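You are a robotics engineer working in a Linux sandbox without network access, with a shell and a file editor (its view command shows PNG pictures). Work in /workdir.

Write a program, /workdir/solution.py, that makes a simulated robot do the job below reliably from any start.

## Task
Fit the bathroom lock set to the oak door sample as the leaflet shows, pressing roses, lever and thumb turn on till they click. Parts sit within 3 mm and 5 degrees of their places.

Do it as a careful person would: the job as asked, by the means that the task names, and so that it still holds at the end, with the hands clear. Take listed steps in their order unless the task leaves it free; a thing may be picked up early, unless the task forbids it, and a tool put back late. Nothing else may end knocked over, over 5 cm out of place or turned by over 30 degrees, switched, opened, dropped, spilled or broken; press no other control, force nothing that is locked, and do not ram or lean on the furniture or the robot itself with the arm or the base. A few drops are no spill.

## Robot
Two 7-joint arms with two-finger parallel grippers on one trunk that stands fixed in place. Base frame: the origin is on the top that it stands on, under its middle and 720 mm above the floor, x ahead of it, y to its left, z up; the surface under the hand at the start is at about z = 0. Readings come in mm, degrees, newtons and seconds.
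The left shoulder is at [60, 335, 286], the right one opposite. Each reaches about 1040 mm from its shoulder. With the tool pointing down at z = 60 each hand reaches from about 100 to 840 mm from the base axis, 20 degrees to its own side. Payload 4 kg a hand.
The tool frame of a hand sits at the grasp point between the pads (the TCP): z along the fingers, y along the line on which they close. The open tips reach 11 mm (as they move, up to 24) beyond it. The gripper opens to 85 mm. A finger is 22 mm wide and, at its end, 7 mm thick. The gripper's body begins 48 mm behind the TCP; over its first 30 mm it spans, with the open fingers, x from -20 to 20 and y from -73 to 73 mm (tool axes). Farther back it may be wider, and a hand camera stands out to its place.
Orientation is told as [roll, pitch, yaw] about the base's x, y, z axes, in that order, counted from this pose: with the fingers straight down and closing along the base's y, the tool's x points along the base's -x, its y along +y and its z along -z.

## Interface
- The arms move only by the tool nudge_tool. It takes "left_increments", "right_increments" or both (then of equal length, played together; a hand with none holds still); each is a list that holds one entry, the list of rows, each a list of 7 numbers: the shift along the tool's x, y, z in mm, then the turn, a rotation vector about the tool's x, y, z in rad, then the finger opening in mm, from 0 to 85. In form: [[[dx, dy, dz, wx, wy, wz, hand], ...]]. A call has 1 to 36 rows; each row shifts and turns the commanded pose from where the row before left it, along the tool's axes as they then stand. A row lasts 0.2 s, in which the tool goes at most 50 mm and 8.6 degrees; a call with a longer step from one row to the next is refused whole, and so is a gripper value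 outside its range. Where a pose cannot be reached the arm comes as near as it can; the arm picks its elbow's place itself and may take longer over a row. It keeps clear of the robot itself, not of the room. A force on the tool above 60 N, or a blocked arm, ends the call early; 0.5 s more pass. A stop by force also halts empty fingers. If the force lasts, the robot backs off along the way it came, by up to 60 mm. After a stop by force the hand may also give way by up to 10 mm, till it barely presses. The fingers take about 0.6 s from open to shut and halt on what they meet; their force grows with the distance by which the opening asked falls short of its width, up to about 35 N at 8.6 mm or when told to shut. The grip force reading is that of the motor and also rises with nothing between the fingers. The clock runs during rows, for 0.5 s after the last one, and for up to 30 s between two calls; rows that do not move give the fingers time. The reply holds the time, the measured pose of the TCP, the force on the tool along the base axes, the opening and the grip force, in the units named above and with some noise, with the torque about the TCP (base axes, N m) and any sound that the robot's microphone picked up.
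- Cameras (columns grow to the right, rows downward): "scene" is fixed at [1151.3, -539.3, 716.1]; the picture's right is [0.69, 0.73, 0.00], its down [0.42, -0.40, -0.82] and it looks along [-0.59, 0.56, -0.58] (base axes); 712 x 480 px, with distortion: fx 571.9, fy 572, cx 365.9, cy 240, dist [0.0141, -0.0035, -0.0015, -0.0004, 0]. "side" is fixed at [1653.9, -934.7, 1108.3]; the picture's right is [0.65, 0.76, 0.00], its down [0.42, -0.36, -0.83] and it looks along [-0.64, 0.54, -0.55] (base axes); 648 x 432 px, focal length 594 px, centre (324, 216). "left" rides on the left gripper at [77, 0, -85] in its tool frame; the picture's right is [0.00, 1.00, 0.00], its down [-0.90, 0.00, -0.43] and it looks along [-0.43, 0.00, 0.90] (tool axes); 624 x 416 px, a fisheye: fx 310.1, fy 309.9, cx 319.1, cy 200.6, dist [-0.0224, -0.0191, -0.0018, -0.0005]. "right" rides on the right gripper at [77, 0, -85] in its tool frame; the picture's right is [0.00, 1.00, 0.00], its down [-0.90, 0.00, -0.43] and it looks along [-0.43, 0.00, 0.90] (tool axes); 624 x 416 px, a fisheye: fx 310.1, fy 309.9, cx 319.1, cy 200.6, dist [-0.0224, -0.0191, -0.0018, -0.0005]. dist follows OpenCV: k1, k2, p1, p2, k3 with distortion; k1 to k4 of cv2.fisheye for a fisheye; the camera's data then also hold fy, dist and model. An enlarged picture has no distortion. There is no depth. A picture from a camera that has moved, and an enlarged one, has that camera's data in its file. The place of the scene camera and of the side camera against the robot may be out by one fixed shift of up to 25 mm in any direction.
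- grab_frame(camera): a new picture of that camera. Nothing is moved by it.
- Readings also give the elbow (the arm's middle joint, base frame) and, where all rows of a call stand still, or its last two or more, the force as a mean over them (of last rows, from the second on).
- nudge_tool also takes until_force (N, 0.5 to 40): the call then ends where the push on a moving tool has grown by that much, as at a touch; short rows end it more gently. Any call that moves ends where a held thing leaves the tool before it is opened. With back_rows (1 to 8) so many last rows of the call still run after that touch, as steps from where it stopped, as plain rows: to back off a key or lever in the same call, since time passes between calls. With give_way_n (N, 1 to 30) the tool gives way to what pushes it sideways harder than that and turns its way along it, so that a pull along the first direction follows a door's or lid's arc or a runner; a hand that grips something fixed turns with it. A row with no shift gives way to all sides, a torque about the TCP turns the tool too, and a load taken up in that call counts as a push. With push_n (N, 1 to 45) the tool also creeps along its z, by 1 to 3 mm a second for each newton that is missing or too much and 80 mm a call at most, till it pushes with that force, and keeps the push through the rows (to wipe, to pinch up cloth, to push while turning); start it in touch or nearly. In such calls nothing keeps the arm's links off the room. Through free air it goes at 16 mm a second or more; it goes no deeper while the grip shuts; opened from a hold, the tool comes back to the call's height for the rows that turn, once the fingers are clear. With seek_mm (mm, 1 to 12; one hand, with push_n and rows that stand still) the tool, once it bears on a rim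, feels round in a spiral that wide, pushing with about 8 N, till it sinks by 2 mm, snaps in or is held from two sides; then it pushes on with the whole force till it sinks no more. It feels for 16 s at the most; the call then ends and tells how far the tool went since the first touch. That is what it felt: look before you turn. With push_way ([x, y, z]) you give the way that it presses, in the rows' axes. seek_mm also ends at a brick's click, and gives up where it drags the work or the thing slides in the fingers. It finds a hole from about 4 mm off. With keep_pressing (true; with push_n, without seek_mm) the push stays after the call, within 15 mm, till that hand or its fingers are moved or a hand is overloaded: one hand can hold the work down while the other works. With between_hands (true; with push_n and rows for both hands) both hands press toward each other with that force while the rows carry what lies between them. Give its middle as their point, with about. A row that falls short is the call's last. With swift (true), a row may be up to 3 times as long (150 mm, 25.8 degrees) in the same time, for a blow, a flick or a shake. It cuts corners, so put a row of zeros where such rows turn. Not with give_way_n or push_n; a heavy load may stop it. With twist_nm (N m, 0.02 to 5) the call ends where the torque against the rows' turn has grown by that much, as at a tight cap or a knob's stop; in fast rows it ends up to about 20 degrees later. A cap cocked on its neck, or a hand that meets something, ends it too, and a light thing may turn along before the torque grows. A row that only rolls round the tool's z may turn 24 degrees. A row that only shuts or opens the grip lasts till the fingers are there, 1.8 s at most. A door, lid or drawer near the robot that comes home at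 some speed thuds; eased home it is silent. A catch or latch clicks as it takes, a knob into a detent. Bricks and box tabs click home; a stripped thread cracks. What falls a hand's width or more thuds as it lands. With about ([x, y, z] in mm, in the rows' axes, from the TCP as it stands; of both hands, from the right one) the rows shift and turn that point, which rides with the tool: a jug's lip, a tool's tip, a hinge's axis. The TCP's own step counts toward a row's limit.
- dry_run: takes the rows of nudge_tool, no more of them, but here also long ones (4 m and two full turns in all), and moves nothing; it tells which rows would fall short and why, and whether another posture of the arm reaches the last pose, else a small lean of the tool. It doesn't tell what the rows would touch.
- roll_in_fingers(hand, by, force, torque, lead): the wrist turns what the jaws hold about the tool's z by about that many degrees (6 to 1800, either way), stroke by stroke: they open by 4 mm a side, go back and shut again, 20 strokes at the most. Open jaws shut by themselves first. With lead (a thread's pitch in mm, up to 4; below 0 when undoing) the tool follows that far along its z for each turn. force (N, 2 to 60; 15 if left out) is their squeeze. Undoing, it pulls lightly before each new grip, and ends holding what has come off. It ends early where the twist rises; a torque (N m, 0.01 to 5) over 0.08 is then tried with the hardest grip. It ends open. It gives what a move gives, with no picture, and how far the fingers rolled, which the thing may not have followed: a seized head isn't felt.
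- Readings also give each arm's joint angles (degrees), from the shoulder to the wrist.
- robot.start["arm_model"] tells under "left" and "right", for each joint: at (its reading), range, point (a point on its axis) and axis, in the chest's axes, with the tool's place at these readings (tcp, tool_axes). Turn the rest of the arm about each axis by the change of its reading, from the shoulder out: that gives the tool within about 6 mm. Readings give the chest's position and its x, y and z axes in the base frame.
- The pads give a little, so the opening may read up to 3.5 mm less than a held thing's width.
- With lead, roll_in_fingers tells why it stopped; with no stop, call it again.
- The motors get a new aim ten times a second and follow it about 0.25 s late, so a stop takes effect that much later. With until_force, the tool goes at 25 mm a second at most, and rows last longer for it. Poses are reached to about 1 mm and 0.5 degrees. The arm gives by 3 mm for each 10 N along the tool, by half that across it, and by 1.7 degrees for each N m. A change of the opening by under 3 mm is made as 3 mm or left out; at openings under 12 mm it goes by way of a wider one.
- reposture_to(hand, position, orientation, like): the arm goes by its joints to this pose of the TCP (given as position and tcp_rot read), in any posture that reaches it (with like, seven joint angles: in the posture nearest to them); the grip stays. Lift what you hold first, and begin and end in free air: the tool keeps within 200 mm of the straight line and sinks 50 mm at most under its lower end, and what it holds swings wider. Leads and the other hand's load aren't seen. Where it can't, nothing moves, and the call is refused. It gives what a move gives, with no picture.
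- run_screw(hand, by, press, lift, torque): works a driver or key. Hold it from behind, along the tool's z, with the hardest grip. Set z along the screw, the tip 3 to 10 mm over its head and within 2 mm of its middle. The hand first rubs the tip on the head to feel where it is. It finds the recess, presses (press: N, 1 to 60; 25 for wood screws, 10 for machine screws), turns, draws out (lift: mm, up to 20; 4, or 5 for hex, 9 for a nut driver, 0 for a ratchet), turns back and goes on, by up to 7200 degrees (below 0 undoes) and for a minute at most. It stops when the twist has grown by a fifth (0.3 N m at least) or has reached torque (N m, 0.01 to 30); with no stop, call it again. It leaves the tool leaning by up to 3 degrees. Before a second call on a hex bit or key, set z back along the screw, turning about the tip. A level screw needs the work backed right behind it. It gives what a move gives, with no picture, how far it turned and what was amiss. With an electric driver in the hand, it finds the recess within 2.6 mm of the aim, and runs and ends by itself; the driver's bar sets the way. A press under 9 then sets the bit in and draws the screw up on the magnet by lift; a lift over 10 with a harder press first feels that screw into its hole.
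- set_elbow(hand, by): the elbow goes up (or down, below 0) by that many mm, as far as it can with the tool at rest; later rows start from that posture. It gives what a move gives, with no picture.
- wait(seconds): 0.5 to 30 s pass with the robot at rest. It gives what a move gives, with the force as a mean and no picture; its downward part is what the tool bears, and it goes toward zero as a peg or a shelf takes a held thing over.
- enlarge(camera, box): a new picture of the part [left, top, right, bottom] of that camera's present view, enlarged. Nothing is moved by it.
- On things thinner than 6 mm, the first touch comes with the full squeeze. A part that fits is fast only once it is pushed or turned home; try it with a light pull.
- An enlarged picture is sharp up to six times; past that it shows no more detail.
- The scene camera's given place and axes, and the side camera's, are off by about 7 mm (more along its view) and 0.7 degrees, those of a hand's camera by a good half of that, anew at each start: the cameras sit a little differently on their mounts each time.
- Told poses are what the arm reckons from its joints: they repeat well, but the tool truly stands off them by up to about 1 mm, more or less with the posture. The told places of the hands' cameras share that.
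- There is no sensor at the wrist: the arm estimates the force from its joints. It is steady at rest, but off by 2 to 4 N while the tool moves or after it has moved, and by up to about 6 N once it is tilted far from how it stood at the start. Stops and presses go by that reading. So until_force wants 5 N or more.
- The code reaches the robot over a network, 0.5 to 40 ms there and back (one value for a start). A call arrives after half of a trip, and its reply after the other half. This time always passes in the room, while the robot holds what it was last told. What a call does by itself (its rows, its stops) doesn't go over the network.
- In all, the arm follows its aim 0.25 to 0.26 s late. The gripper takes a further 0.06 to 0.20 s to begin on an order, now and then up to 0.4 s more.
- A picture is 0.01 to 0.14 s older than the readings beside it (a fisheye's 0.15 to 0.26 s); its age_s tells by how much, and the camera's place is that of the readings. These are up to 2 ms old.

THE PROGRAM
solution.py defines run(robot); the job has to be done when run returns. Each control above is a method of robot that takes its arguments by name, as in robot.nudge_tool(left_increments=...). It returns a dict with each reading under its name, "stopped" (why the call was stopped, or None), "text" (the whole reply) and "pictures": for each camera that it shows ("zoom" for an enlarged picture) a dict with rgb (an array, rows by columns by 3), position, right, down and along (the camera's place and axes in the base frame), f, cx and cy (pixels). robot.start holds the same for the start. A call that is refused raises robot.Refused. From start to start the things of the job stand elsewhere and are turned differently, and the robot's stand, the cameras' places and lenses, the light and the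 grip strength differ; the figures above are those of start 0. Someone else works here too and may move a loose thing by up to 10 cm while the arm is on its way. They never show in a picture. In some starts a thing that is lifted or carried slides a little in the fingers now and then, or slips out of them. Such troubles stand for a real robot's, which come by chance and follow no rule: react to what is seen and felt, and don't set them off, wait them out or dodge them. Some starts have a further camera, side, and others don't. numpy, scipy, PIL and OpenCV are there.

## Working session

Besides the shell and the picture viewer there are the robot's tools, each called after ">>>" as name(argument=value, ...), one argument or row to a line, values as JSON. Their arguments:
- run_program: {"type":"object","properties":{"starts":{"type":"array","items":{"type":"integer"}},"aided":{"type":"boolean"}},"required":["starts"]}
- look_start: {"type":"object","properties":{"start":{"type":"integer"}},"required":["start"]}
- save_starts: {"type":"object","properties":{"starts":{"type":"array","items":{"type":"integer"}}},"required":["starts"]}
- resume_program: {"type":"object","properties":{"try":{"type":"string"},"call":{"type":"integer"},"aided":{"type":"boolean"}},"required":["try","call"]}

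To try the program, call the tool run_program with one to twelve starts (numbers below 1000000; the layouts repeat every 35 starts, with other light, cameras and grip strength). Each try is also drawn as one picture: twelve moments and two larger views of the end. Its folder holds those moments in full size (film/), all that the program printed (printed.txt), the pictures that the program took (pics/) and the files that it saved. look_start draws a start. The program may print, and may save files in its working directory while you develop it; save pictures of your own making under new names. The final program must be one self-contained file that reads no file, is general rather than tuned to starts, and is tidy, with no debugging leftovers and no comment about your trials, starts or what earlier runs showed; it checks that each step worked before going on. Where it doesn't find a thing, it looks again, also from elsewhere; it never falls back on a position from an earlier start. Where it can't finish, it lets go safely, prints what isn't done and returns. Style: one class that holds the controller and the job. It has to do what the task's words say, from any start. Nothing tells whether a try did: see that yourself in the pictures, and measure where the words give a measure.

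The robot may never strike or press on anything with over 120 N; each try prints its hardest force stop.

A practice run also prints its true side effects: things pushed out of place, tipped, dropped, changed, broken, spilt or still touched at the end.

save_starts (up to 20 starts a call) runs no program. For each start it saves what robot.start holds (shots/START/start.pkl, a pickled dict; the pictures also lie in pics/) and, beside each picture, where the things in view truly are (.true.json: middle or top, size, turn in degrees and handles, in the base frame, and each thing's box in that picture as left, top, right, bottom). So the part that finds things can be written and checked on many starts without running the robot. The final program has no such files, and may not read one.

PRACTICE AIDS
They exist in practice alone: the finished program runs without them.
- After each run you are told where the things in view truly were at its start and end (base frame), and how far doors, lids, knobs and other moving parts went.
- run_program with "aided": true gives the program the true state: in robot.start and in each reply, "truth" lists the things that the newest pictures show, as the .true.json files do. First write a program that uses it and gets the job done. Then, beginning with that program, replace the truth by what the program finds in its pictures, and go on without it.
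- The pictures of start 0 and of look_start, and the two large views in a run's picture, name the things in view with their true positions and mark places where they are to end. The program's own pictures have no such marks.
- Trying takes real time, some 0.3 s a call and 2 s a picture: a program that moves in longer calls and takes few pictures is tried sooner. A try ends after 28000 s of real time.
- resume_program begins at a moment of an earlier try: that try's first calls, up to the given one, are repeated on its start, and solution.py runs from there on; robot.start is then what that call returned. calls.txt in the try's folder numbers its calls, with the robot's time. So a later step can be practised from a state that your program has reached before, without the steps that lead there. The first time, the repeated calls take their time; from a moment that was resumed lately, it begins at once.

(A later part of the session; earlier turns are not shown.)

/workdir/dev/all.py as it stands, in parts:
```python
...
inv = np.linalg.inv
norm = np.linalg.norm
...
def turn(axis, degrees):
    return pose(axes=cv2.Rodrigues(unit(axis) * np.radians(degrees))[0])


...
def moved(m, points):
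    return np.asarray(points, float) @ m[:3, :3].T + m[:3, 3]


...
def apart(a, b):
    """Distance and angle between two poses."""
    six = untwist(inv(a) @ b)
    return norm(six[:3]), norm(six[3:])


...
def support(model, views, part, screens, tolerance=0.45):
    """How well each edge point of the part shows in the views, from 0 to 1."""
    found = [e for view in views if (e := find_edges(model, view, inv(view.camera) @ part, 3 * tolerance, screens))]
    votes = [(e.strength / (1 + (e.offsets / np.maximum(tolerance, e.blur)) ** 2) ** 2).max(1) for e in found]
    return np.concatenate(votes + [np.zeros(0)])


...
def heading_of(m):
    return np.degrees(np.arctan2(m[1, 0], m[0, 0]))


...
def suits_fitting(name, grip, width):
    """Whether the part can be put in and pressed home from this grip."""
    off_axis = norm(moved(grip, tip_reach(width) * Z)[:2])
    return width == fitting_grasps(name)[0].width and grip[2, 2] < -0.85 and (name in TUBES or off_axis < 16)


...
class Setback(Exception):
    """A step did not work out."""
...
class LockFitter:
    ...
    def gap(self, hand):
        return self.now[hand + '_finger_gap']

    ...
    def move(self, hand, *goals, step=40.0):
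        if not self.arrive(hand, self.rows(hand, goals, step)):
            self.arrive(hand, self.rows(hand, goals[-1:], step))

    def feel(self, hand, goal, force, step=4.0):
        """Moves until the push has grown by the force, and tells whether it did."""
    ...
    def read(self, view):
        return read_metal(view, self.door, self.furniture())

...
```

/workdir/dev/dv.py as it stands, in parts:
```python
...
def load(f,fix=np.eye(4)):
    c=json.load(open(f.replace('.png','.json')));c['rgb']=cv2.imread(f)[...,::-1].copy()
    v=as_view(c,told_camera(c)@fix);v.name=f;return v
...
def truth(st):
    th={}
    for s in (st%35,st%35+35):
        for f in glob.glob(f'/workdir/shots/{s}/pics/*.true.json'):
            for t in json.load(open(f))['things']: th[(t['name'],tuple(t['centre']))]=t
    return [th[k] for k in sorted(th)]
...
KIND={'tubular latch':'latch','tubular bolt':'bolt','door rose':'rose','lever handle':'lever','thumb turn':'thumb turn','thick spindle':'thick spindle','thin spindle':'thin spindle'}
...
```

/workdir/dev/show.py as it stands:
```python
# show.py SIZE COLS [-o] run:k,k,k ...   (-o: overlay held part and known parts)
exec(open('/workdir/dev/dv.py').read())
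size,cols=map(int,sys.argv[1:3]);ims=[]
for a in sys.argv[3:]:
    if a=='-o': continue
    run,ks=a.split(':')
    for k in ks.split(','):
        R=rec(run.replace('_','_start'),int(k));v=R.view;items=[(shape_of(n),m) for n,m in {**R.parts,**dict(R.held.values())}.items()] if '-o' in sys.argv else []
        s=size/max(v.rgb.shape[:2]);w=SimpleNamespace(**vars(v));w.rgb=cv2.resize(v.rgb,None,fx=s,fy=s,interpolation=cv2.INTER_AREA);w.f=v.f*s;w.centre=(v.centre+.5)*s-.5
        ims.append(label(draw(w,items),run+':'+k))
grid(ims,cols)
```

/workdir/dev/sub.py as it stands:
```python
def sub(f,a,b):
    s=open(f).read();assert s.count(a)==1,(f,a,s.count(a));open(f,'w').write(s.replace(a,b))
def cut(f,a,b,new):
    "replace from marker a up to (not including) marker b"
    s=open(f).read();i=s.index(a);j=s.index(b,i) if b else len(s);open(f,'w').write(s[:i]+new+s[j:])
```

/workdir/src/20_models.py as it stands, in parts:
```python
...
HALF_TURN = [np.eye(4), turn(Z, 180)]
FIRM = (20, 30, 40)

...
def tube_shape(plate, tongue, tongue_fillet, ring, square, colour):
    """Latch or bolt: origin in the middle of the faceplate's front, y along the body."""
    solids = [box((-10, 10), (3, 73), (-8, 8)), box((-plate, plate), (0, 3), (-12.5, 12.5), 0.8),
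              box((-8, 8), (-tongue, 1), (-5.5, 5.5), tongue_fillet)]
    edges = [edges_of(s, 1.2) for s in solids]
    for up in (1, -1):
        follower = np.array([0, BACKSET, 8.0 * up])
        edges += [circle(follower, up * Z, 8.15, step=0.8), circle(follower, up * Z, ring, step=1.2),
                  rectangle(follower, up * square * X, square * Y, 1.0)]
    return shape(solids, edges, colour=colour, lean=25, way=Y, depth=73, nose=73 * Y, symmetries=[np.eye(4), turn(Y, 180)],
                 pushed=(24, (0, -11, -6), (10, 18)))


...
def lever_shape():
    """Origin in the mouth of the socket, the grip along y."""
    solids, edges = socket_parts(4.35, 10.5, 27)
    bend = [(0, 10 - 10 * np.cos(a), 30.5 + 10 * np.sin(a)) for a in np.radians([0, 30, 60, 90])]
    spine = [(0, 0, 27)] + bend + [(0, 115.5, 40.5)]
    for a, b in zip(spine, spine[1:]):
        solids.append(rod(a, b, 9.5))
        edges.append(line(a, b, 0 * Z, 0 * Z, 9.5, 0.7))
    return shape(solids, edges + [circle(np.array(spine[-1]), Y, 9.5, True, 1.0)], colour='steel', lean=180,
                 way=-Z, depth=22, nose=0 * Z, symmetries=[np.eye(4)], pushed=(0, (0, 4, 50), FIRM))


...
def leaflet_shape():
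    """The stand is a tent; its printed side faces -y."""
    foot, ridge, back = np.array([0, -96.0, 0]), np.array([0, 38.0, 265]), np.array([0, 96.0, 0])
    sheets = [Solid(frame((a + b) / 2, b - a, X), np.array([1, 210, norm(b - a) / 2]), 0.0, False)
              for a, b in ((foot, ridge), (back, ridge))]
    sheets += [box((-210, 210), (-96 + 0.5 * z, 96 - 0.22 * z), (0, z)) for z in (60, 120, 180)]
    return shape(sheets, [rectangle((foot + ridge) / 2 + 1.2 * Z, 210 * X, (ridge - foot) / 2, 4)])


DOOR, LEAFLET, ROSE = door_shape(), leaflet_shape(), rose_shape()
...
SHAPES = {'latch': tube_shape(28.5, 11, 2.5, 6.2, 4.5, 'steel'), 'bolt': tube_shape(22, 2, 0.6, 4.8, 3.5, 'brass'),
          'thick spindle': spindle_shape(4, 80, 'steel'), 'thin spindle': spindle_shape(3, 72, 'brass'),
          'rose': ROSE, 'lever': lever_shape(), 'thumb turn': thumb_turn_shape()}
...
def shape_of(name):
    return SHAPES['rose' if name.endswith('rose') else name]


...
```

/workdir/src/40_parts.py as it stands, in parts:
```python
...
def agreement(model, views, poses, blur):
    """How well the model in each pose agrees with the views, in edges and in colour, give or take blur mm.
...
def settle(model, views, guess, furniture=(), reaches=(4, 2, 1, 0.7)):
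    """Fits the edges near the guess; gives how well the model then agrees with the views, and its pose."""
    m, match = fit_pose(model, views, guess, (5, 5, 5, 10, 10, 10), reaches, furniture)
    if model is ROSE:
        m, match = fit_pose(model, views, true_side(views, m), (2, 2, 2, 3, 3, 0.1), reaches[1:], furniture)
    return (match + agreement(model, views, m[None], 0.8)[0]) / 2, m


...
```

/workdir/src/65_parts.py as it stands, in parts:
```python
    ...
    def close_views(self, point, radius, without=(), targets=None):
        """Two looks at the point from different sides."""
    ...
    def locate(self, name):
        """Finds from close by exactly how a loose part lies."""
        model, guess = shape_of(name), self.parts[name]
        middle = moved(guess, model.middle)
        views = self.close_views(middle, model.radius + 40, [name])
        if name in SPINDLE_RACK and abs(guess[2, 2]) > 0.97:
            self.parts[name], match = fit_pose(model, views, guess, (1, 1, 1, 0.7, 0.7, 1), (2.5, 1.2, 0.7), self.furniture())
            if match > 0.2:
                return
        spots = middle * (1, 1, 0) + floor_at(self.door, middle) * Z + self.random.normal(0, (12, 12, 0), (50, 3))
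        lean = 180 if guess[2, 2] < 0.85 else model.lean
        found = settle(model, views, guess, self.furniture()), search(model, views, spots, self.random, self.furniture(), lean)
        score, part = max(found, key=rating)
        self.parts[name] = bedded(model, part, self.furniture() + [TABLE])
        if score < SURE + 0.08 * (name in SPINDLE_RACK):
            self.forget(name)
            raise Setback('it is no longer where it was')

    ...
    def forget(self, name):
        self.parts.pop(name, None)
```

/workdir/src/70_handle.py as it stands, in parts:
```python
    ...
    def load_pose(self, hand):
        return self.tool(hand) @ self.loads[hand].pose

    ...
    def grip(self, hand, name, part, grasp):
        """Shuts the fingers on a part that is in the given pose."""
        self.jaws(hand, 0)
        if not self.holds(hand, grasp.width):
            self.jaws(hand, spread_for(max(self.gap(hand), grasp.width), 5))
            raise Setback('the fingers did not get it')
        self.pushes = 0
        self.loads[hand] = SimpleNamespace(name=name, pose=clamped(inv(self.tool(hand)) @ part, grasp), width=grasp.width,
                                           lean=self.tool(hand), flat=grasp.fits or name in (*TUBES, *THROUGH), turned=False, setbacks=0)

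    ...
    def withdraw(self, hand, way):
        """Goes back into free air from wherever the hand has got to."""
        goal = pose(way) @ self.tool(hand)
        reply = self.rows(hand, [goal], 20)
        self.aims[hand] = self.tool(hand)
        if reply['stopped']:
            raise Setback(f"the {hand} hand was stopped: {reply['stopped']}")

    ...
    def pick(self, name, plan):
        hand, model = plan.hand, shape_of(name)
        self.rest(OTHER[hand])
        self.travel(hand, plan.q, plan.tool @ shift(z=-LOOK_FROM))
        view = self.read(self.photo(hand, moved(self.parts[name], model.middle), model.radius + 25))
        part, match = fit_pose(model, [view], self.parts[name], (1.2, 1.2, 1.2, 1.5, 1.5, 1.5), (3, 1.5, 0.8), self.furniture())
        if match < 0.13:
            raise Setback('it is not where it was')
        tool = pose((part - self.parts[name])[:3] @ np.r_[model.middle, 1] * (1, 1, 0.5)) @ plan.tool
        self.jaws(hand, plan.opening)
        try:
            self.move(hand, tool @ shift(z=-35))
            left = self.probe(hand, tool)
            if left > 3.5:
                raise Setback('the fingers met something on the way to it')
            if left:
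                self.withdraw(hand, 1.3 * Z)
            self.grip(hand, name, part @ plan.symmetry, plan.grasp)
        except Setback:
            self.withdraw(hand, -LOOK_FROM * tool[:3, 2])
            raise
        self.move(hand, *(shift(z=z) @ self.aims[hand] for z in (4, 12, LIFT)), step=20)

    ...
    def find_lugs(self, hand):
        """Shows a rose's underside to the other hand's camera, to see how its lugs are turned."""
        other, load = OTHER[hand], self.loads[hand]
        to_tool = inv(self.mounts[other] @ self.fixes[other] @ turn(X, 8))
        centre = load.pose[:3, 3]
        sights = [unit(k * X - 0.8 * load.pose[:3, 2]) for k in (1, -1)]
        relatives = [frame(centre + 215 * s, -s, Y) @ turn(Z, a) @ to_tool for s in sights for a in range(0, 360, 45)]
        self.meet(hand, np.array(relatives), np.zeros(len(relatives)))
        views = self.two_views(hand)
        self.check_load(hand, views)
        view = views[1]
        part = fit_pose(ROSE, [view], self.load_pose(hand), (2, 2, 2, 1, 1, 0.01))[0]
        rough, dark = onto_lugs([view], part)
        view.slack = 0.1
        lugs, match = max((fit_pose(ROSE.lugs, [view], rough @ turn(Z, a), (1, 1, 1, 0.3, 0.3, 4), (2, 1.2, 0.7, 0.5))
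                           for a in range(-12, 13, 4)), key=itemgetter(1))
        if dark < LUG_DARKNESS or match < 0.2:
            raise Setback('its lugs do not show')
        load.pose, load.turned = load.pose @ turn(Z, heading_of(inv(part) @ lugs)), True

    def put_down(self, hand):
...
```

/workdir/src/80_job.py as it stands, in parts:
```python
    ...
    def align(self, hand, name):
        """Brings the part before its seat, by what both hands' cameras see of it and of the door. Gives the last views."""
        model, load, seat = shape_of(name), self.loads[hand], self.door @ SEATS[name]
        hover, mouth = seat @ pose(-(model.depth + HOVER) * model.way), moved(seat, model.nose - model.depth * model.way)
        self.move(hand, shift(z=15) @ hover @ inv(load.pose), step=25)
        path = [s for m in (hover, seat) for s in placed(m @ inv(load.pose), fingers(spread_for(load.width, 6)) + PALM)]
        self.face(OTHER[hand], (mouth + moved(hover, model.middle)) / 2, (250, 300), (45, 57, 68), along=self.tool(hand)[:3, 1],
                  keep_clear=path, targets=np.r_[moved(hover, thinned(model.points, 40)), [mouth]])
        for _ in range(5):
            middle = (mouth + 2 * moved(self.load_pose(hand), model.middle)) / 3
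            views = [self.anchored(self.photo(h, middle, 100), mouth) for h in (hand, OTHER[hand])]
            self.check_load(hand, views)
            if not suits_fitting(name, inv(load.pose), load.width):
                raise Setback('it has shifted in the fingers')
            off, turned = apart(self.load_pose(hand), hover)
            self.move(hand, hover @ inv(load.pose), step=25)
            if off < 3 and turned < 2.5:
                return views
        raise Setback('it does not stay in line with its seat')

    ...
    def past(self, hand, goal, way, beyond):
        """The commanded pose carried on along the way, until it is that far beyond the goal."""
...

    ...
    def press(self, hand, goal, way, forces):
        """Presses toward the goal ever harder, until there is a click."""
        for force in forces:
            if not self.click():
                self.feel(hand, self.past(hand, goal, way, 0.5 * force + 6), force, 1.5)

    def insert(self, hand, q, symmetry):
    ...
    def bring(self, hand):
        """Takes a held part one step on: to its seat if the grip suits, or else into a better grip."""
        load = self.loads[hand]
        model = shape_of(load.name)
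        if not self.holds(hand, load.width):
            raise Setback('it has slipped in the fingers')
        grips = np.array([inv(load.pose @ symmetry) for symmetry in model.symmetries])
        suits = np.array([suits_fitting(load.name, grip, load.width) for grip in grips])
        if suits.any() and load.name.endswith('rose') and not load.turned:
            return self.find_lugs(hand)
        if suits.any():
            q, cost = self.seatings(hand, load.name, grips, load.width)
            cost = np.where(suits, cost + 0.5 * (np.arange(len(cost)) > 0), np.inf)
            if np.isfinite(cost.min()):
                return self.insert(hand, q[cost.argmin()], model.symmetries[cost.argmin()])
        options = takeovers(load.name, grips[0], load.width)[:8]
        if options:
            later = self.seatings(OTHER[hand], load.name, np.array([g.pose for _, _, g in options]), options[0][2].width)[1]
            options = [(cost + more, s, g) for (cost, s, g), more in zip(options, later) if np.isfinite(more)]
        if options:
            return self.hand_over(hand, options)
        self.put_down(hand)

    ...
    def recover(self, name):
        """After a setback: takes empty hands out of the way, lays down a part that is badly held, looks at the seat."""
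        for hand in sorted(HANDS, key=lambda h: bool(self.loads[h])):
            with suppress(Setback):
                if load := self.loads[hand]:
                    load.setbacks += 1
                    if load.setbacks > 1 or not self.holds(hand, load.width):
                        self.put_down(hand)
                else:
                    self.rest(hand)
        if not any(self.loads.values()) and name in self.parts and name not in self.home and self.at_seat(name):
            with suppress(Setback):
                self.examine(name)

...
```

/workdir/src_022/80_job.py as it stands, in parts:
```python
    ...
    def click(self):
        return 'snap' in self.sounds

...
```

View /workdir/v/a.png

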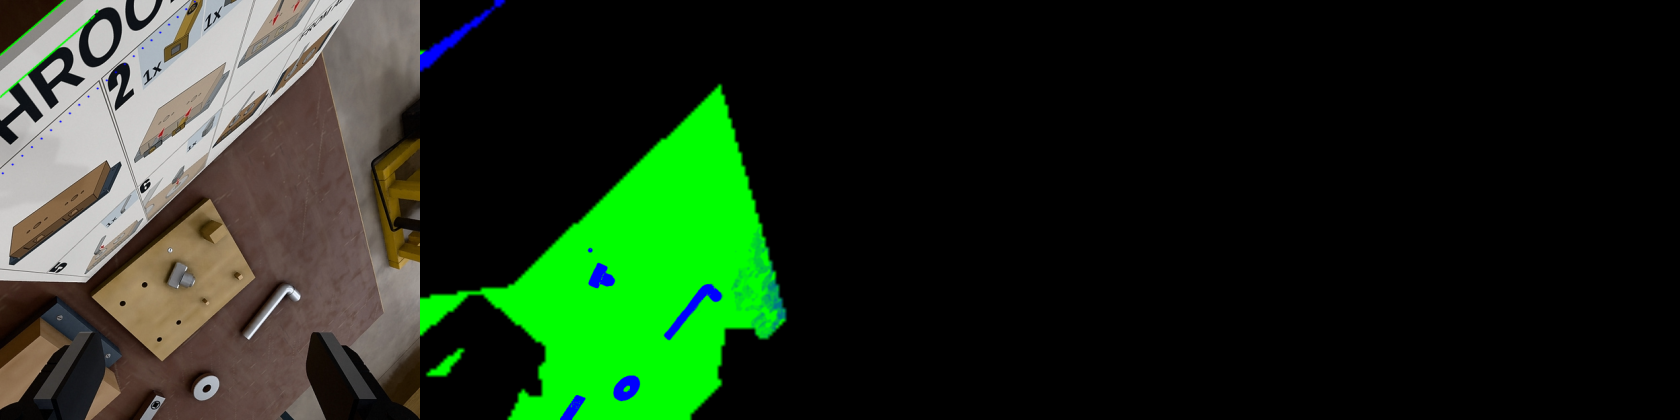

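```bash
cd /workdir && export OMP_NUM_THREADS=1 && cat > /tmp/e.py <<'EOF'
exec(open('/workdir/dev/sub.py').read())
sub('/workdir/src/20_models.py','(-96 + 0.5 * z, 96 - 0.22 * z), (0, z))','(-96 + 0.5 * z, 125 - 0.3 * z), (0, z))')
f='/workdir/src/40_parts.py'
sub(f,'''    return (match + agreement(model, views, m[None], 0.8)[0]) / 2, m
''','''    in_view = min(1, len(support(model, views, m, furniture)) / (0.25 * len(model.edges)))
    return (match * in_view + agreement(model, views, m[None], 0.8)[0]) / 2, m
''')
sub(f,'''    if model is ROSE:
''','''    if model.way is Y and m[2, 2] < 0:
        m = m @ turn(Y, 180)
    if model is ROSE:
''')
sub('/workdir/src/20_models.py',"symmetries=[np.eye(4), turn(Y, 180)],","symmetries=[np.eye(4)],")
EOF
python3 /tmp/e.py; python3 -c "
exec(open('/workdir/dev/dv.py').read())
print({n:len(m.edges) for n,m in SHAPES.items()})"; sed -n '/fit_part first rose/,/fit_part second rose/p' runs/024_start7/log.txt | cut -c1-190;  sed -n '/fit_part thin spindle/,/fit_part first rose/p' runs/024_start2/log.txt | cut -c1-190
```

```text
{'latch': 960, 'bolt': 902, 'thick spindle': 504, 'thin spindle': 428, 'rose': 488, 'lever': 629, 'thumb turn': 666}
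 624 c317 fit_part first rose v50-58 
 636 c325  locate second rose v59-60 sc0.86  err [ 0.7  0.8 -0.4] tilt 0/0 yaw -51
 636 c325  plan_pick second rose  right cost 0.1 lean 0 w52 open 70 fits True
 649 c332   grip right second rose  gap 51.6
 651 c333  pick second rose v61-61 m0.47
 661 c339   check_load right  sup 185/339 58/208 change [-0.3 -0.2  0.8  0.3 -0.3  0. ] gap 51.6 err [-0.4  0.7  0.2] tilt 68/69 yaw -29
 661 c339  find_lugs right v62-63 err [-0.4  0.7  0.2] tilt 68/69 yaw 0
 684 c347    check_load right  sup 171/339 84/192 change [-0.1  0.3 -0.8  0.   0.   0. ] gap 51.6 err [0.1 0.7 0.1] tilt 0/0 yaw 0
 693 c352    check_load right  sup 148/339 78/191 change [ 0.1 -0.1 -0.2  0.   0.2  0. ] gap 51.6 err [-0.5  0.5  0. ] tilt 0/0 yaw 0
 700 c353   align right second rose v64-67 
 700 c353   spindle_top thin spindle  [ 0.3 -0.6 71.9]
 702 c355   slide_in right  -1.04
 704 c357    feel right  7N short [  0.2   0.2 -10.5] F [-1.  -1.4  0.8]
 705 c358    feel right  7N short [  0.3   0.1 -10.5] F [-1.3 -1.   0.8]
 722 c359    seek right   went [-1.5  6.4 -1.1] F [  0.2 -10.4  10.4]
 724 c360    feel right  7N short [ 0.   0.2 -9.4] F [-1.  -0.6  1.8]
 725 c361    feel right  7N short [ 0.   0.1 -9.4] F [-0.5  0.   0.8]
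 725 c361   slide_in right  7.91
 727 c363  !! insert right it stops 8 mm short
 741 c372    check_load right  sup 166/324 83/192 change [ 0.2  0.2 -0.7  0.   3.9 -0. ] gap 50.4 err [-0.4  0.1 -0. ] tilt 4/4 yaw -8
 749 c377    check_load right  sup 157/321 83/192 change [ 0.5  0.1 -0.1  0.   0.2 -0. ] gap 50.4 err [-0.3  0.3 -0.6] tilt 0/0 yaw -7
 756 c378   align right second rose v68-71 
 756 c378   spindle_top thin spindle  [-0.2  1.  72. ]
 758 c380   slide_in right  -1.25
 760 c382    feel right  7N short [ -0.1   0.2 -10.3] F [-0.5 -0.9 -0.2]
 761 c383    feel right  7N short [ -0.1   0.2 -10.3] F [-0.3 -0.8  0.1]
 778 c384    seek right   went [ 0.3 -0.8 -1.1] F [-3.5 -8.   8.9]
 780 c385    feel right  7N short [ 0.7 -4.2 -9.4] F [-1.2 -0.7  0.1]
 781 c386    feel right  7N short [ 0.8 -4.2 -9.4] F [-0.7 -0.3 -0.7]
 781 c386   slide_in right  7.94
 783 c388  !! insert right it stops 8 mm short
 796 c395  put_down right  
 803 c401  locate second rose v72-73 sc0.87  err [ 0.5  1.1 -0.5] tilt 0/0 yaw -21
 803 c401  plan_pick second rose  right cost 0.2 lean 0 w52 open 70 fits True
 817 c409   grip right second rose  gap 51.2
 819 c410  pick second rose v74-74 m0.51
 830 c416   check_load right  sup 200/328 88/213 change [ 0.2  0.1  0.5 -0.  -0.1 -0. ] gap 51.2 err [-0.2  0.7  0.3] tilt 78/78 yaw -15
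 830 c416  find_lugs right v75-76 err [-0.2  0.7  0.3] tilt 78/78 yaw -0
 852 c425    check_load right  sup 179/330 80/200 change [-0.2  0.  -0.4  0.1  0.   0. ] gap 50.8 err [-0.1  0.6 -0.3] tilt 0/0 yaw 3
 860 c430    check_load right  sup 170/329 84/198 change [ 0.1  0.   0.1  0.1  0.3 -0. ] gap 50.8 err [-0.6  0.7  0.3] tilt 0/0 yaw 3
 867 c431   align right second rose v77-80 
 867 c431   spindle_top thin spindle  [ 0.1 -0.1 72. ]
 869 c433   slide_in right  -0.51
 871 c435    feel right  7N short [ -0.3  -0.1 -10. ] F [-0.4  0.3 -0.1]
 872 c436    feel right  7N short [ -0.3  -0.1 -10. ] F [-0.4  0.5  0. ]
 878 c437       > nudge_tool  | row 3 (right hand): it sank and bears again, or is held from two sides
 878 c437    seek right   went [-1.9 -1.1 -0.2] F [-0.4 -0.3 -0.5]
 879 c438    feel right  7N short [-0.2 -0.2 -9.6] F [-0.4 -0.3  0. ]
 880 c439    feel right  7N short [-0.2 -0.2 -9.6] F [-0.3 -0.5  0. ]
 880 c439   slide_in right  8.06
 882 c441  !! insert right it stops 8 mm short
 897 c451    check_load right  sup 177/330 77/197 change [-0.1  0.1 -0.   0.  -0.7  0. ] gap 50.8 err [-0.8  0.9 -0.1] tilt 0/1 yaw 3
 906 c456    check_load right  sup 168/330 83/200 change [ 0.  -0.  -0.2  0.   0.3  0. ] gap 50.8 err [-0.3 -0.   0.2] tilt 0/0 yaw 3
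 912 c457   align right second rose v81-84 
 912 c457   spindle_top thin spindle  [ 0.3 -0.3 72. ]
 914 c459   slide_in right  -1.39
 916 c461    feel right  7N short [  0.8   0.  -10.1] F [-0.1  0.8 -0.4]
 917 c462    feel right  7N short [  0.8   0.  -10.3] F [-0.3  1.2 -0.6]
 926 c463       > nudge_tool  | row 3 (right hand): it sank and bears again, or is held from two sides
 926 c463    seek right   went [ 0.1  0.1 -7.4] F [ 0.7 -0.2  1.2]
 927 c464   slide_in right  1.28
 929 c465   feel right  14N short [ -0.7  -0.3 -14.3] F [ 0.6 -0.2  0.5]
 932 c466   feel right  26N short [ -0.8   0.  -19.8] F [ 0.  -0.4  0.1]
 934 c468  insert right v81-84 
 949 c474   feel right  7N short [-0.6 -0.  -7.9] F [-0.7 -1.4  0.1]
 951 c475   feel right  20N short [ -0.3   0.4 -17.1] F [-0.3 -1.7  1. ]
 955 c476   feel right  30N short [ -0.9   0.3 -22.1] F [-0.2 -1.3  1.7]
 960 c477   feel right  40N short [ -0.4  -0.2 -27.1] F [ 0.5 -1.1  0.4]
 962 c479  !! push second rose the second rose does not go home
 975 c486   in_seat second rose  shown 0.47
 975 c486  examine second rose v85-86  [1.3 0.4 0.2] err [0.  0.7 0.1] tilt 0/0 yaw -1
 984 c490   feel left  7N short [-0.4 -0.1 -8. ] F [-0.9  1.2  3. ]
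 986 c491   feel left  20N short [ -0.7  -0.  -17. ] F [-1.1  1.   3.4]
 989 c492   feel left  30N short [ -0.8   0.1 -22.2] F [-0.7  0.8  3.8]
 993 c493      > nudge_tool snap |  18 (left hand): the force on the tool changed by as much as was asked
 993 c493   feel left  40N short [  0.2  -0.4 -25.7] F [-1.   0.2  3.1]
 995 c495  push second rose  left -0.3
 995 c495 fit_part second rose v59-86 
 555 c284 fit_part thin spindle v50-56 
 564 c290  locate first rose v57-58 sc0.91  err [-0.3  0.2 -0.4] tilt 0/0 yaw 82
 564 c290  plan_pick first rose  right cost 0.2 lean 0 w52 open 70 fits True
 577 c297   grip right first rose  gap 51.3
 579 c298  pick first rose v59-59 m0.71
 589 c304   check_load right  sup 148/328 38/213 change [-0.7  0.   0.4  0.3 -0.3  0. ] gap 51.3 err [ 0.  -0.1  0.1] tilt 44/45 yaw 65
 589 c304  find_lugs right v60-61 err [ 0.  -0.1  0.1] tilt 44/45 yaw -1
 612 c313    check_load right  sup 192/321 85/190 change [ 0.3 -0.1 -0.1 -0.   0.3 -0. ] gap 50.5 err [ 0.  -0.1  0.1] tilt 0/0 yaw -6
 621 c318    check_load right  sup 186/316 94/188 change [ 0.2 -0.3 -0.1 -0.   0.2  0. ] gap 50.5 err [ 0.  -0.7  0.7] tilt 0/0 yaw -6
 627 c319   align right first rose v62-65 
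 627 c319   spindle_top thick spindle  [ 0.   0.5 80. ]
 629 c321   slide_in right  -1.38
 631 c323    feel right  7N short [ -0.1   0.4 -10.7] F [ 0.3 -0.5  1.7]
 632 c324    feel right  7N short [ -0.1   0.5 -10.7] F [ 0.1 -0.5  1.8]
 649 c325    seek right   went [ 0.3  1.  -1.4] F [0.3 3.2 9.4]
 650 c326    feel right  7N short [ 0.2 -0.  -9.3] F [0.3 0.  1.7]
 652 c327    feel right  7N short [ 0.2 -0.  -9.3] F [0.  0.  1.4]
 652 c327   slide_in right  7.83
 654 c329  !! insert right it stops 8 mm short
 670 c339    check_load right  sup 186/316 89/187 change [-0.2  0.1 -1.5 -0.  -0.5 -0. ] gap 50.5 err [ 0.2 -0.6  1. ] tilt 0/1 yaw -7
 679 c344    check_load right  sup 186/319 92/190 change [ 0.1 -0.   0.1 -0.   0.1 -0. ] gap 50.5 err [-0.5 -0.1  0.6] tilt 0/0 yaw -7
 686 c345   align right first rose v66-69 
 686 c345   spindle_top thick spindle  [ 0.2 -0.2 80. ]
 688 c347   slide_in right  -1.48
 690 c349    feel right  7N short [  0.2   0.  -10.8] F [-0.7 -1.7  3.4]
 691 c350    feel right  7N short [  0.3   0.1 -10.8] F [-0.8 -0.9  3.1]
 708 c351    seek right   went [ 0.5  0.8 -1.7] F [-0.6 -2.5 11.8]
 709 c352    feel right  7N short [ 0.3  0.5 -8.9] F [-0.5 -1.4  2.7]
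 710 c353    feel right  7N short [ 0.5  0.5 -8.9] F [0.  1.3 2.9]
 718 c354       > nudge_tool  | row 3 (right hand): it sank and bears again, or is held from two sides
 718 c354    seek right   went [ 0.5 -0.2 -7.5] F [-0.1  0.3  2.3]
 719 c355   slide_in right  -0.09
 721 c356   feel right  14N short [ -0.3  -0.2 -12.9] F [-0.9  0.   2.2]
 724 c357   feel right  26N short [ -0.4  -0.6 -18.9] F [-1.3 -1.1  2.3]
 726 c359  insert right v66-69 
 740 c366   feel right  7N short [-0.3  0.2 -7.3] F [-0.4 -0.8  3. ]
 742 c367   feel right  20N short [ -0.6  -0.  -16.3] F [-1.   0.1  2.6]
 746 c368   feel right  30N short [ -0.6  -0.1 -21.4] F [-0.1  0.4  3.9]
 750 c369      > nudge_tool snap | 18 (right hand): the force on the tool changed by as much as was asked
 750 c369   feel right  40N short [ -0.7   0.5 -25.3] F [-1.5 -0.9  3.7]
 752 c371  push first rose  left -0.7
 752 c371 fit_part first rose v57-69 
```

```bash
cd /workdir && export OMP_NUM_THREADS=1 && for s in 0 2 4 6 7 8 10 11; do echo "== $s"; sed -n '/fit_part thin spindle/,/fit_part second rose/p' runs/024_start$s/log.txt | awk '/check_load/{g=$0; sub(/.*gap/,"gap",g); last=g} /find_lugs/{printf "LUGS %s %s | ", substr(last,1,8), $NF} / align /{printf "%s | ", last} /seek/{printf "SEEK "} /snap/{printf "SNAP "} /!! insert/{printf "FAIL\n   "} /fit_part/{printf "\n"}'; done; python3 dev/show.py 400 4 024_7:66,67,80,57 024_2:64,65 024_10:53,62
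```

```text
== 0

LUGS gap 51.5 1 | gap 51.5 err [ 0.1  0.6 -0.4] tilt 0/0 yaw -0 | SNAP 
LUGS gap 51.5 0 | gap 51.5 err [-0.2  0.9 -0.6] tilt 0/0 yaw -0 | SNAP 
== 2

LUGS gap 51.3 -1 | gap 50.5 err [ 0.  -0.7  0.7] tilt 0/0 yaw -6 | SEEK FAIL
   gap 50.5 err [-0.5 -0.1  0.6] tilt 0/0 yaw -7 | SEEK SEEK SNAP 
LUGS gap 50.9 0 | gap 50.9 err [-0.  -0.4 -0.1] tilt 0/0 yaw 0 | SNAP 
== 4

LUGS gap 51.6 0 | gap 51.6 err [ 0.8  0.5 -0.4] tilt 0/0 yaw -0 | SNAP 
LUGS gap 50.7 -0 | gap 50.7 err [ 1.1  0.8 -0.9] tilt 0/0 yaw -0 | SNAP 
== 6

LUGS gap 50.7 1 | gap 50.4 err [-0.8 -0.3 -0.5] tilt 0/0 yaw -3 | SEEK SNAP 
LUGS gap 51.2 -0 | gap 50.4 err [-0.5 -0.7 -0.8] tilt 0/0 yaw -4 | SEEK SEEK FAIL
   gap 49.9 err [-0.8 -0.1 -1.1] tilt 0/0 yaw -5 | SEEK SEEK FAIL
   LUGS gap 52.0 0 | gap 50.7 err [-0.7 -0.5 -0.6] tilt 0/0 yaw -12 | SEEK SEEK SEEK LUGS gap 50.4 0 | gap 49.9 err [-0.8  0.2 -0.9] tilt 0/0 yaw -1 | SNAP 
== 7

LUGS gap 50.4 0 | gap 50.4 err [-0.3  0.6 -0.4] tilt 0/1 yaw -0 | SNAP 
LUGS gap 51.6 0 | gap 51.6 err [-0.5  0.5  0. ] tilt 0/0 yaw 0 | SEEK FAIL
   gap 50.4 err [-0.3  0.3 -0.6] tilt 0/0 yaw -7 | SEEK FAIL
   LUGS gap 51.2 -0 | gap 50.8 err [-0.6  0.7  0.3] tilt 0/0 yaw 3 | SEEK FAIL
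   gap 50.8 err [-0.3 -0.   0.2] tilt 0/0 yaw 3 | SEEK SNAP 
== 8

LUGS  fingers | LUGS gap 50.6 0 | gap 50.6 err [ 0.1 -0.2 -0.5] tilt 0/0 yaw 0 | SNAP 
LUGS gap 50.6 -0 | gap 50.6 err [ 0.5 -0.5 -0.4] tilt 0/0 yaw -1 | SNAP 
== 10

LUGS gap 50.4 0 | gap 50.4 err [-0.2  0.3 -1.2] tilt 54/54 yaw -83 | FAIL
   gap 50.4 err [ 0.4  0.6 -1.2] tilt 0/0 yaw -0 | SNAP 
LUGS gap 52.0 -1 | gap 52.0 err [ 0.3  0.3 -1. ] tilt 0/0 yaw 0 | SNAP 
== 11

LUGS gap 52.1 -0 | gap 52.1 err [ 0.   0.4 -0.7] tilt 0/0 yaw -0 | SNAP 
LUGS gap 51.2 0 | gap 51.2 err [-0.3  0.  -0.9] tilt 0/0 yaw 0 | SNAP 
```

View /workdir/v/a.png

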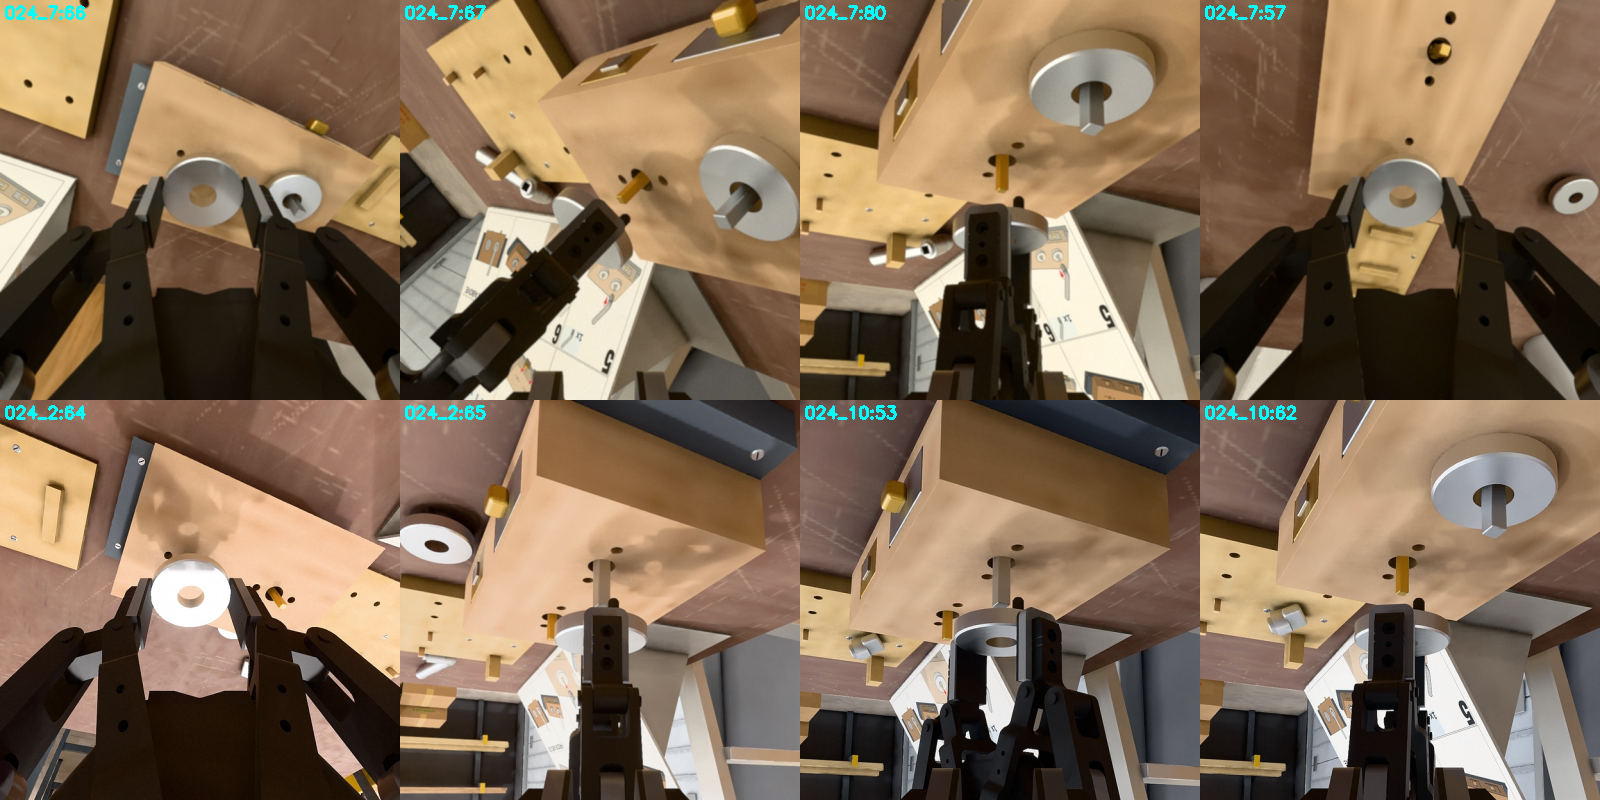

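```bash
cd /workdir && export OMP_NUM_THREADS=1 OPENBLAS_NUM_THREADS=1 && cat > /tmp/e.py <<'EOF'
exec(open('/workdir/dev/sub.py').read())
sub('/workdir/src/20_models.py','FIRM = (20, 30, 40)','FIRM = (20, 30, 40, 48)')
f='/workdir/src/70_handle.py'
sub(f,"turned=False, setbacks=0)","lugs_gap=0, setbacks=0)")
sub(f,"        load.pose, load.turned = load.pose @ turn(Z, heading_of(inv(part) @ lugs)), True\n","""        load.pose, load.lugs_gap = load.pose @ turn(Z, heading_of(inv(part) @ lugs)), self.gap(hand)

    def lugs_unknown(self, hand):
        \"\"\"Whether the load is a rose whose lugs have not been seen since it last shifted between the pads.\"\"\"
        return self.loads[hand].name.endswith('rose') and abs(self.gap(hand) - self.loads[hand].lugs_gap) > 0.25
""")
f='/workdir/src/80_job.py'
sub(f,"""            if not suits_fitting(name, inv(load.pose), load.width):
                raise Setback('it has shifted in the fingers')
            off, turned = apart(self.load_pose(hand), hover)
            self.move(hand, hover @ inv(load.pose), step=25)
""","""            if self.lugs_unknown(hand) or not suits_fitting(name, inv(load.pose), load.width):
                raise Setback('it has shifted in the fingers')
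            off, turned = apart(self.load_pose(hand), hover)
            self.move(hand, hover @ inv(load.pose), step=25)
""")
sub(f,"""        except Setback:
            self.withdraw(hand, min(self.short_of""","""        except Setback:
            load.lugs_gap = 0
            self.withdraw(hand, min(self.short_of""")
sub(f,"if suits.any() and load.name.endswith('rose') and not load.turned:","if suits.any() and self.lugs_unknown(hand):")
sub(f,'''        """Presses toward the goal ever harder, until there is a click."""
        for force in forces:
            if not self.click():
                self.feel(hand, self.past(hand, goal, way, 0.5 * force + 6), force, 1.5)
''','''        """Presses toward the goal ever harder, until there is a click. The arm stops late, so more
        than the greatest stopping force is reached by going a little faster."""
        for force in forces:
            if not self.click():
                self.feel(hand, self.past(hand, goal, way, 0.5 * force + 6), min(force, 40), 1.5 + 0.15 * max(force - 40, 0))
''')
sub(f,"if load.setbacks > 1 or","if load.setbacks > 2 or")
f='/workdir/src/65_parts.py'
sub(f,'''        views = self.close_views(middle, model.radius + 40, [name])
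''','''        try:
            views = self.close_views(middle, model.radius + 40, [name])
        except Setback:
            self.forget(name)
            raise
''')
EOF
python3 /tmp/e.py; cat > dev/mklay.py <<'EOF'
exec(open('/workdir/dev/dv.py').read())
for d in sorted(glob.glob('/workdir/runs/0[2-9]*_start*')):
    st=int(d.split('start')[1])%35;fs=sorted(glob.glob(d+'/state*.pkl'),key=lambda f:int(f.split('state')[1][:-4]))
    if not fs or os.path.exists(f'/workdir/dev/lay{st}.pkl') and len(pickle.load(open(f'/workdir/dev/lay{st}.pkl','rb'))[2])==8: continue
    S=pickle.load(open(fs[0],'rb'));T=[np.array(t['centre']) for t in truth(st) if t['name'] in KIND]
    if len(S['parts'])==8 and not S['fitted'] and all(min(norm(moved(m,shape_of(n).middle)-t) for t in T)<12 for n,m in S['parts'].items()):
        pickle.dump((S['door'],S['leaflet'],S['parts']),open(f'/workdir/dev/lay{st}.pkl','wb'));print(st,end=' ')
EOF
python3 dev/mklay.py; ls dev/lay*; (timeout 560 python3 dev/sim.py 0 1 2 3 4 5 6 7 8 9 > /tmp/s1.txt 2>&1 &  timeout 560 python3 dev/sim.py 11 12 14 19 22 24 26 30 > /tmp/s2.txt 2>&1; wait); cat /tmp/s1.txt /tmp/s2.txt | grep -v 'is fitted' | sed 's/push\[[^]]*\] *//g; s/\/0.0//g; s/ [0-9]s//g; s/,[0-9]s\]/]/g' | cut -c1-520
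```

```text
5 7 1 9 4 6 dev/lay0.pkl
dev/lay1.pkl
dev/lay11.pkl
dev/lay12.pkl
dev/lay14.pkl
dev/lay19.pkl
dev/lay2.pkl
dev/lay22.pkl
dev/lay24.pkl
dev/lay26.pkl
dev/lay3.pkl
dev/lay30.pkl
dev/lay4.pkl
dev/lay5.pkl
dev/lay6.pkl
dev/lay7.pkl
dev/lay8.pkl
dev/lay9.pkl
0 T=595 cpu=30 | latch: l c1.1 lean3 w3.2/0.9 | bolt: l c0.5 lean4 w2.7/0.9 | thick s: r c0.5 lean1 w4.1/0.5 | thin sp: r c0.5 lean0 w1.6/0.8 | first r: r c1.7 lean10 w2.5/0.7 | second : l c1.3 lean17 w1.7/0.9 | lever: l c1.2 lean8 hand_over[22] w1.9/0.8 | thumb t: l c1.0 lean2 hand_over[17] w1.9/0.8
1 T=571 cpu=30 | latch: l c1.3 lean4 w3.7/0.8 | bolt: l c0.6 lean5 w2.8/0.9 | thick s: r c0.5 lean0 w1.7/0.8 | thin sp: l c0.4 lean0 w1.6/0.8 | first r: r c0.2 lean1 w1.9/0.9 | second : l c2.4 lean1 w1.7/0.9 | lever: r c2.2 lean16 hand_over[19] w1.8/0.9 | thumb t: r c0.7 lean3 hand_over[23] w1.6/0.9
2 T=545 cpu=23 | latch: l c0.6 lean4 w3.7/0.8 | bolt: l c0.8 lean12 w2.7/0.9 | thick s: r c0.5 lean0 w1.7/0.8 | thin sp: l c0.5 lean0 w1.6/0.8 | first r: r c0.2 lean0 w4.5/0.3 | second : l c1.1 lean10 w2.0/0.9 | lever: l c5.3 lean37 hand_over[20] w2.0/0.8 | thumb t: r c0.6 lean4 hand_over[18] w1.6/0.9
3 T=568 cpu=28 | latch: l c1.7 lean6 w3.2/0.9 | bolt: r c2.4 lean9 w2.2/0.8 | thick s: r c0.5 lean0 w1.7/0.8 | thin sp: r c0.5 lean1 w1.7/0.8 | first r: r c0.2 lean0 w4.5/0.3 | second : l c0.9 lean10 w1.8/0.9 | lever: l c4.7 lean9 hand_over[16] w2.0/0.8 | thumb t: l c0.8 lean1 hand_over[19] w1.9/0.8
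first rose: the left arm finds no free way
stop
Not fitted: first rose, second rose, lever, thumb turn
4 T=315 cpu=21 | latch: l c1.1 lean4 w3.7/0.8 | bolt: l c0.4 lean4 w2.8/0.9 | thick s: r c0.5 lean0 w1.7/0.8 | thin sp: l c0.4 lean0 w1.6/0.8 | first r: r c0.2 lean3 w3.1/0.9 insert!(the left arm finds no free way) put_down[7]
5 T=602 cpu=28 | lever: r c5.9 lean40 put_down[15] clear_away[49] | latch: r c0.7 lean4 w3.8/0.9 | bolt: l c1.0 lean9 w4.1/0.8 | thick s: l c0.6 lean0 w2.4/0.8 | thin sp: l c1.5 lean12 w1.8/0.8 | first r: r c0.5 lean2 w2.0/0.9 | second : l c2.0 lean20 w1.6/0.9 | lever: r c1.8 lean25 w1.5/0.9 | thumb t: l c5.0 lean25 hand_over[19] w1.4/0.9
6 T=575 cpu=26 | latch: l c0.4 lean6 w3.2/0.9 | bolt: r c6.1 lean8 w2.2/0.8 | thick s: r c0.5 lean0 w3.5/0.7 | thin sp: r c0.5 lean0 w2.0/0.8 | first r: r c0.2 lean3 w2.0/0.9 | second : l c1.5 lean4 w1.9/0.9 | lever: l c2.3 lean2 hand_over[19] w2.0/0.8 | thumb t: r c3.1 lean7 hand_over[21] w1.6/0.9
7 T=586 cpu=26 | latch: l c0.9 lean8 w3.7/0.8 | bolt: r c5.3 lean10 w2.1/0.8 | thick s: r c0.5 lean0 w1.7/0.8 | thin sp: l c0.4 lean0 w1.4/0.9 | first r: r c0.3 lean3 w1.9/0.9 | second : r c0.2 lean2 w2.9/0.7 | lever: l c4.4 lean30 hand_over[21] w2.0/0.8 | thumb t: r c3.0 lean6 hand_over[22] w1.6/0.9
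8 T=599 cpu=30 | latch: l c0.4 lean4 w3.9/0.8 | bolt: l c4.0 lean16 w2.5/0.9 | thick s: r c0.5 lean0 w1.7/0.8 | thin sp: l c0.5 lean0 w1.6/0.8 | first r: r c0.2 lean0 w2.2/0.8 | second : r c0.2 lean0 w4.7/0.3 | lever: l c9.3 lean24 put_down[10] | lever: l c1.1 lean1 hand_over[23] w2.2/0.8 | thumb t: l c0.7 lean1 hand_over[17] w2.3/0.8
9 T=549 cpu=27 | latch: l c2.0 lean8 w3.5/0.8 | bolt: r c0.5 lean5 w2.1/0.8 | thick s: r c0.5 lean0 w1.7/0.8 | thin sp: l c0.4 lean0 w1.4/0.9 | first r: r c0.2 lean2 w2.1/0.9 | second : r c0.2 lean2 w3.1/0.7 | lever: l c1.6 lean10 hand_over[17] w1.9/0.8 | thumb t: l c2.2 lean14 hand_over[19] w2.3/0.8
11 T=617 cpu=32 | latch: l c1.3 lean4 w3.7/0.8 | bolt: r c3.0 lean5 put_down[8] | bolt: l c0.5 lean4 w2.8/0.9 | thick s: r c0.5 lean0 w1.7/0.8 | thin sp: l c0.5 lean0 w1.6/0.8 | first r: r c0.2 lean0 w3.6/0.9 | second : l c1.3 lean15 w1.5/0.9 | lever: l c4.0 lean27 hand_over[19] w2.0/0.8 | thumb t: r c6.2 lean46 hand_over[20] w2.0/0.8
12 T=578 cpu=27 | latch: l c0.5 lean4 w3.7/0.8 | bolt: r c0.5 lean4 w2.3/0.8 | thick s: r c0.5 lean0 w1.7/0.8 | thin sp: l c0.4 lean0 w1.4/0.9 | first r: r c2.0 lean19 w3.6/0.7 | second : r c0.3 lean0 w4.7/0.3 | lever: l c1.1 lean9 hand_over[23] w2.3/0.8 | thumb t: l c2.9 lean3 hand_over[20] w1.9/0.8
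14 T=594 cpu=24 | latch: r c0.4 lean4 w2.0/0.8 | bolt: r c1.6 lean4 w2.4/0.8 | thick s: r c0.5 lean0 w1.7/0.8 | thin sp: l c0.5 lean0 w1.5/0.9 | first r: r c0.2 lean0 w3.0/0.6 | second : l c1.0 lean10 w1.8/0.9 | lever: l c1.3 lean7 hand_over[19] w2.3/0.8 | thumb t: r c1.4 lean6 hand_over[18] w1.6/0.9
first rose: the left arm finds no free way
stop
Not fitted: first rose, second rose, lever, thumb turn
19 T=311 cpu=20 | latch: l c2.0 lean9 w3.5/0.8 | bolt: r c0.3 lean4 w2.1/0.8 | thick s: r c0.5 lean0 w1.7/0.8 | thin sp: l c0.4 lean0 w1.4/0.9 | first r: r c0.2 lean0 w3.7/0.7 insert!(the left arm finds no free way) put_down[7]
22 T=564 cpu=29 | latch: r c1.7 lean20 put_down[6] | latch: l c5.9 lean16 w1.5/0.9 | bolt: l c1.0 lean4 w1.5/0.9 | thick s: r c0.5 lean0 w4.4/0.7 | thin sp: r c0.6 lean1 w3.2/0.7 | first r: l c0.4 lean0 w2.1/0.8 | second : l c0.2 lean0 w1.9/0.9 | lever: r c1.0 lean12 hand_over[17] w1.4/0.9 | thumb t: r c2.8 lean3 hand_over[20] w1.3/0.9
24 T=627 cpu=29 | latch: l c0.5 lean1 w3.7/0.8 | bolt: r c1.1 lean4 w2.3/0.8 | thick s: r c0.5 lean0 w1.7/0.8 | thin sp: l c0.5 lean0 w1.4/0.9 | first r: l c1.2 lean10 w1.5/0.9 | second : r c0.4 lean0 w2.5/0.9 | lever: r c5.3 lean29 put_down[11] | lever: l c1.0 lean6 hand_over[22] w2.0/0.8 | thumb t: l c7.2 lean10 put_down[7] | thumb t: r c2.6 lean10 hand_over[19] w1.6/0.9
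26 T=636 cpu=26 | latch: r c1.3 lean14 w2.1/0.8 | bolt: l c6.6 lean17 put_down[7] | bolt: r c1.4 lean4 w2.2/0.8 | thick s: r c0.5 lean1 w1.6/0.8 | thin sp: l c0.4 lean1 w1.5/0.9 | first r: r c0.2 lean0 w3.5/0.9 | second : l c0.4 lean0 w2.0/0.8 | lever: r c0.9 lean5 hand_over[23] w1.8/0.9 | thumb t: r c3.5 lean17 hand_over[19] w1.6/0.9
30 T=567 cpu=30 | latch: r c1.1 lean1 put_down[8] | latch: l c0.5 lean4 w3.7/0.8 | bolt: l c0.4 lean4 w2.7/0.9 | thick s: r c0.5 lean0 w1.7/0.8 | thin sp: l c0.4 lean0 w1.6/0.8 | first r: r c0.2 lean0 w2.0/0.9 | second : r c0.2 lean0 w2.8/0.8 | lever: l c4.3 lean16 hand_over[22] w2.3/0.8 | thumb t: l c0.9 lean4 hand_over[18] w1.9/0.8
```

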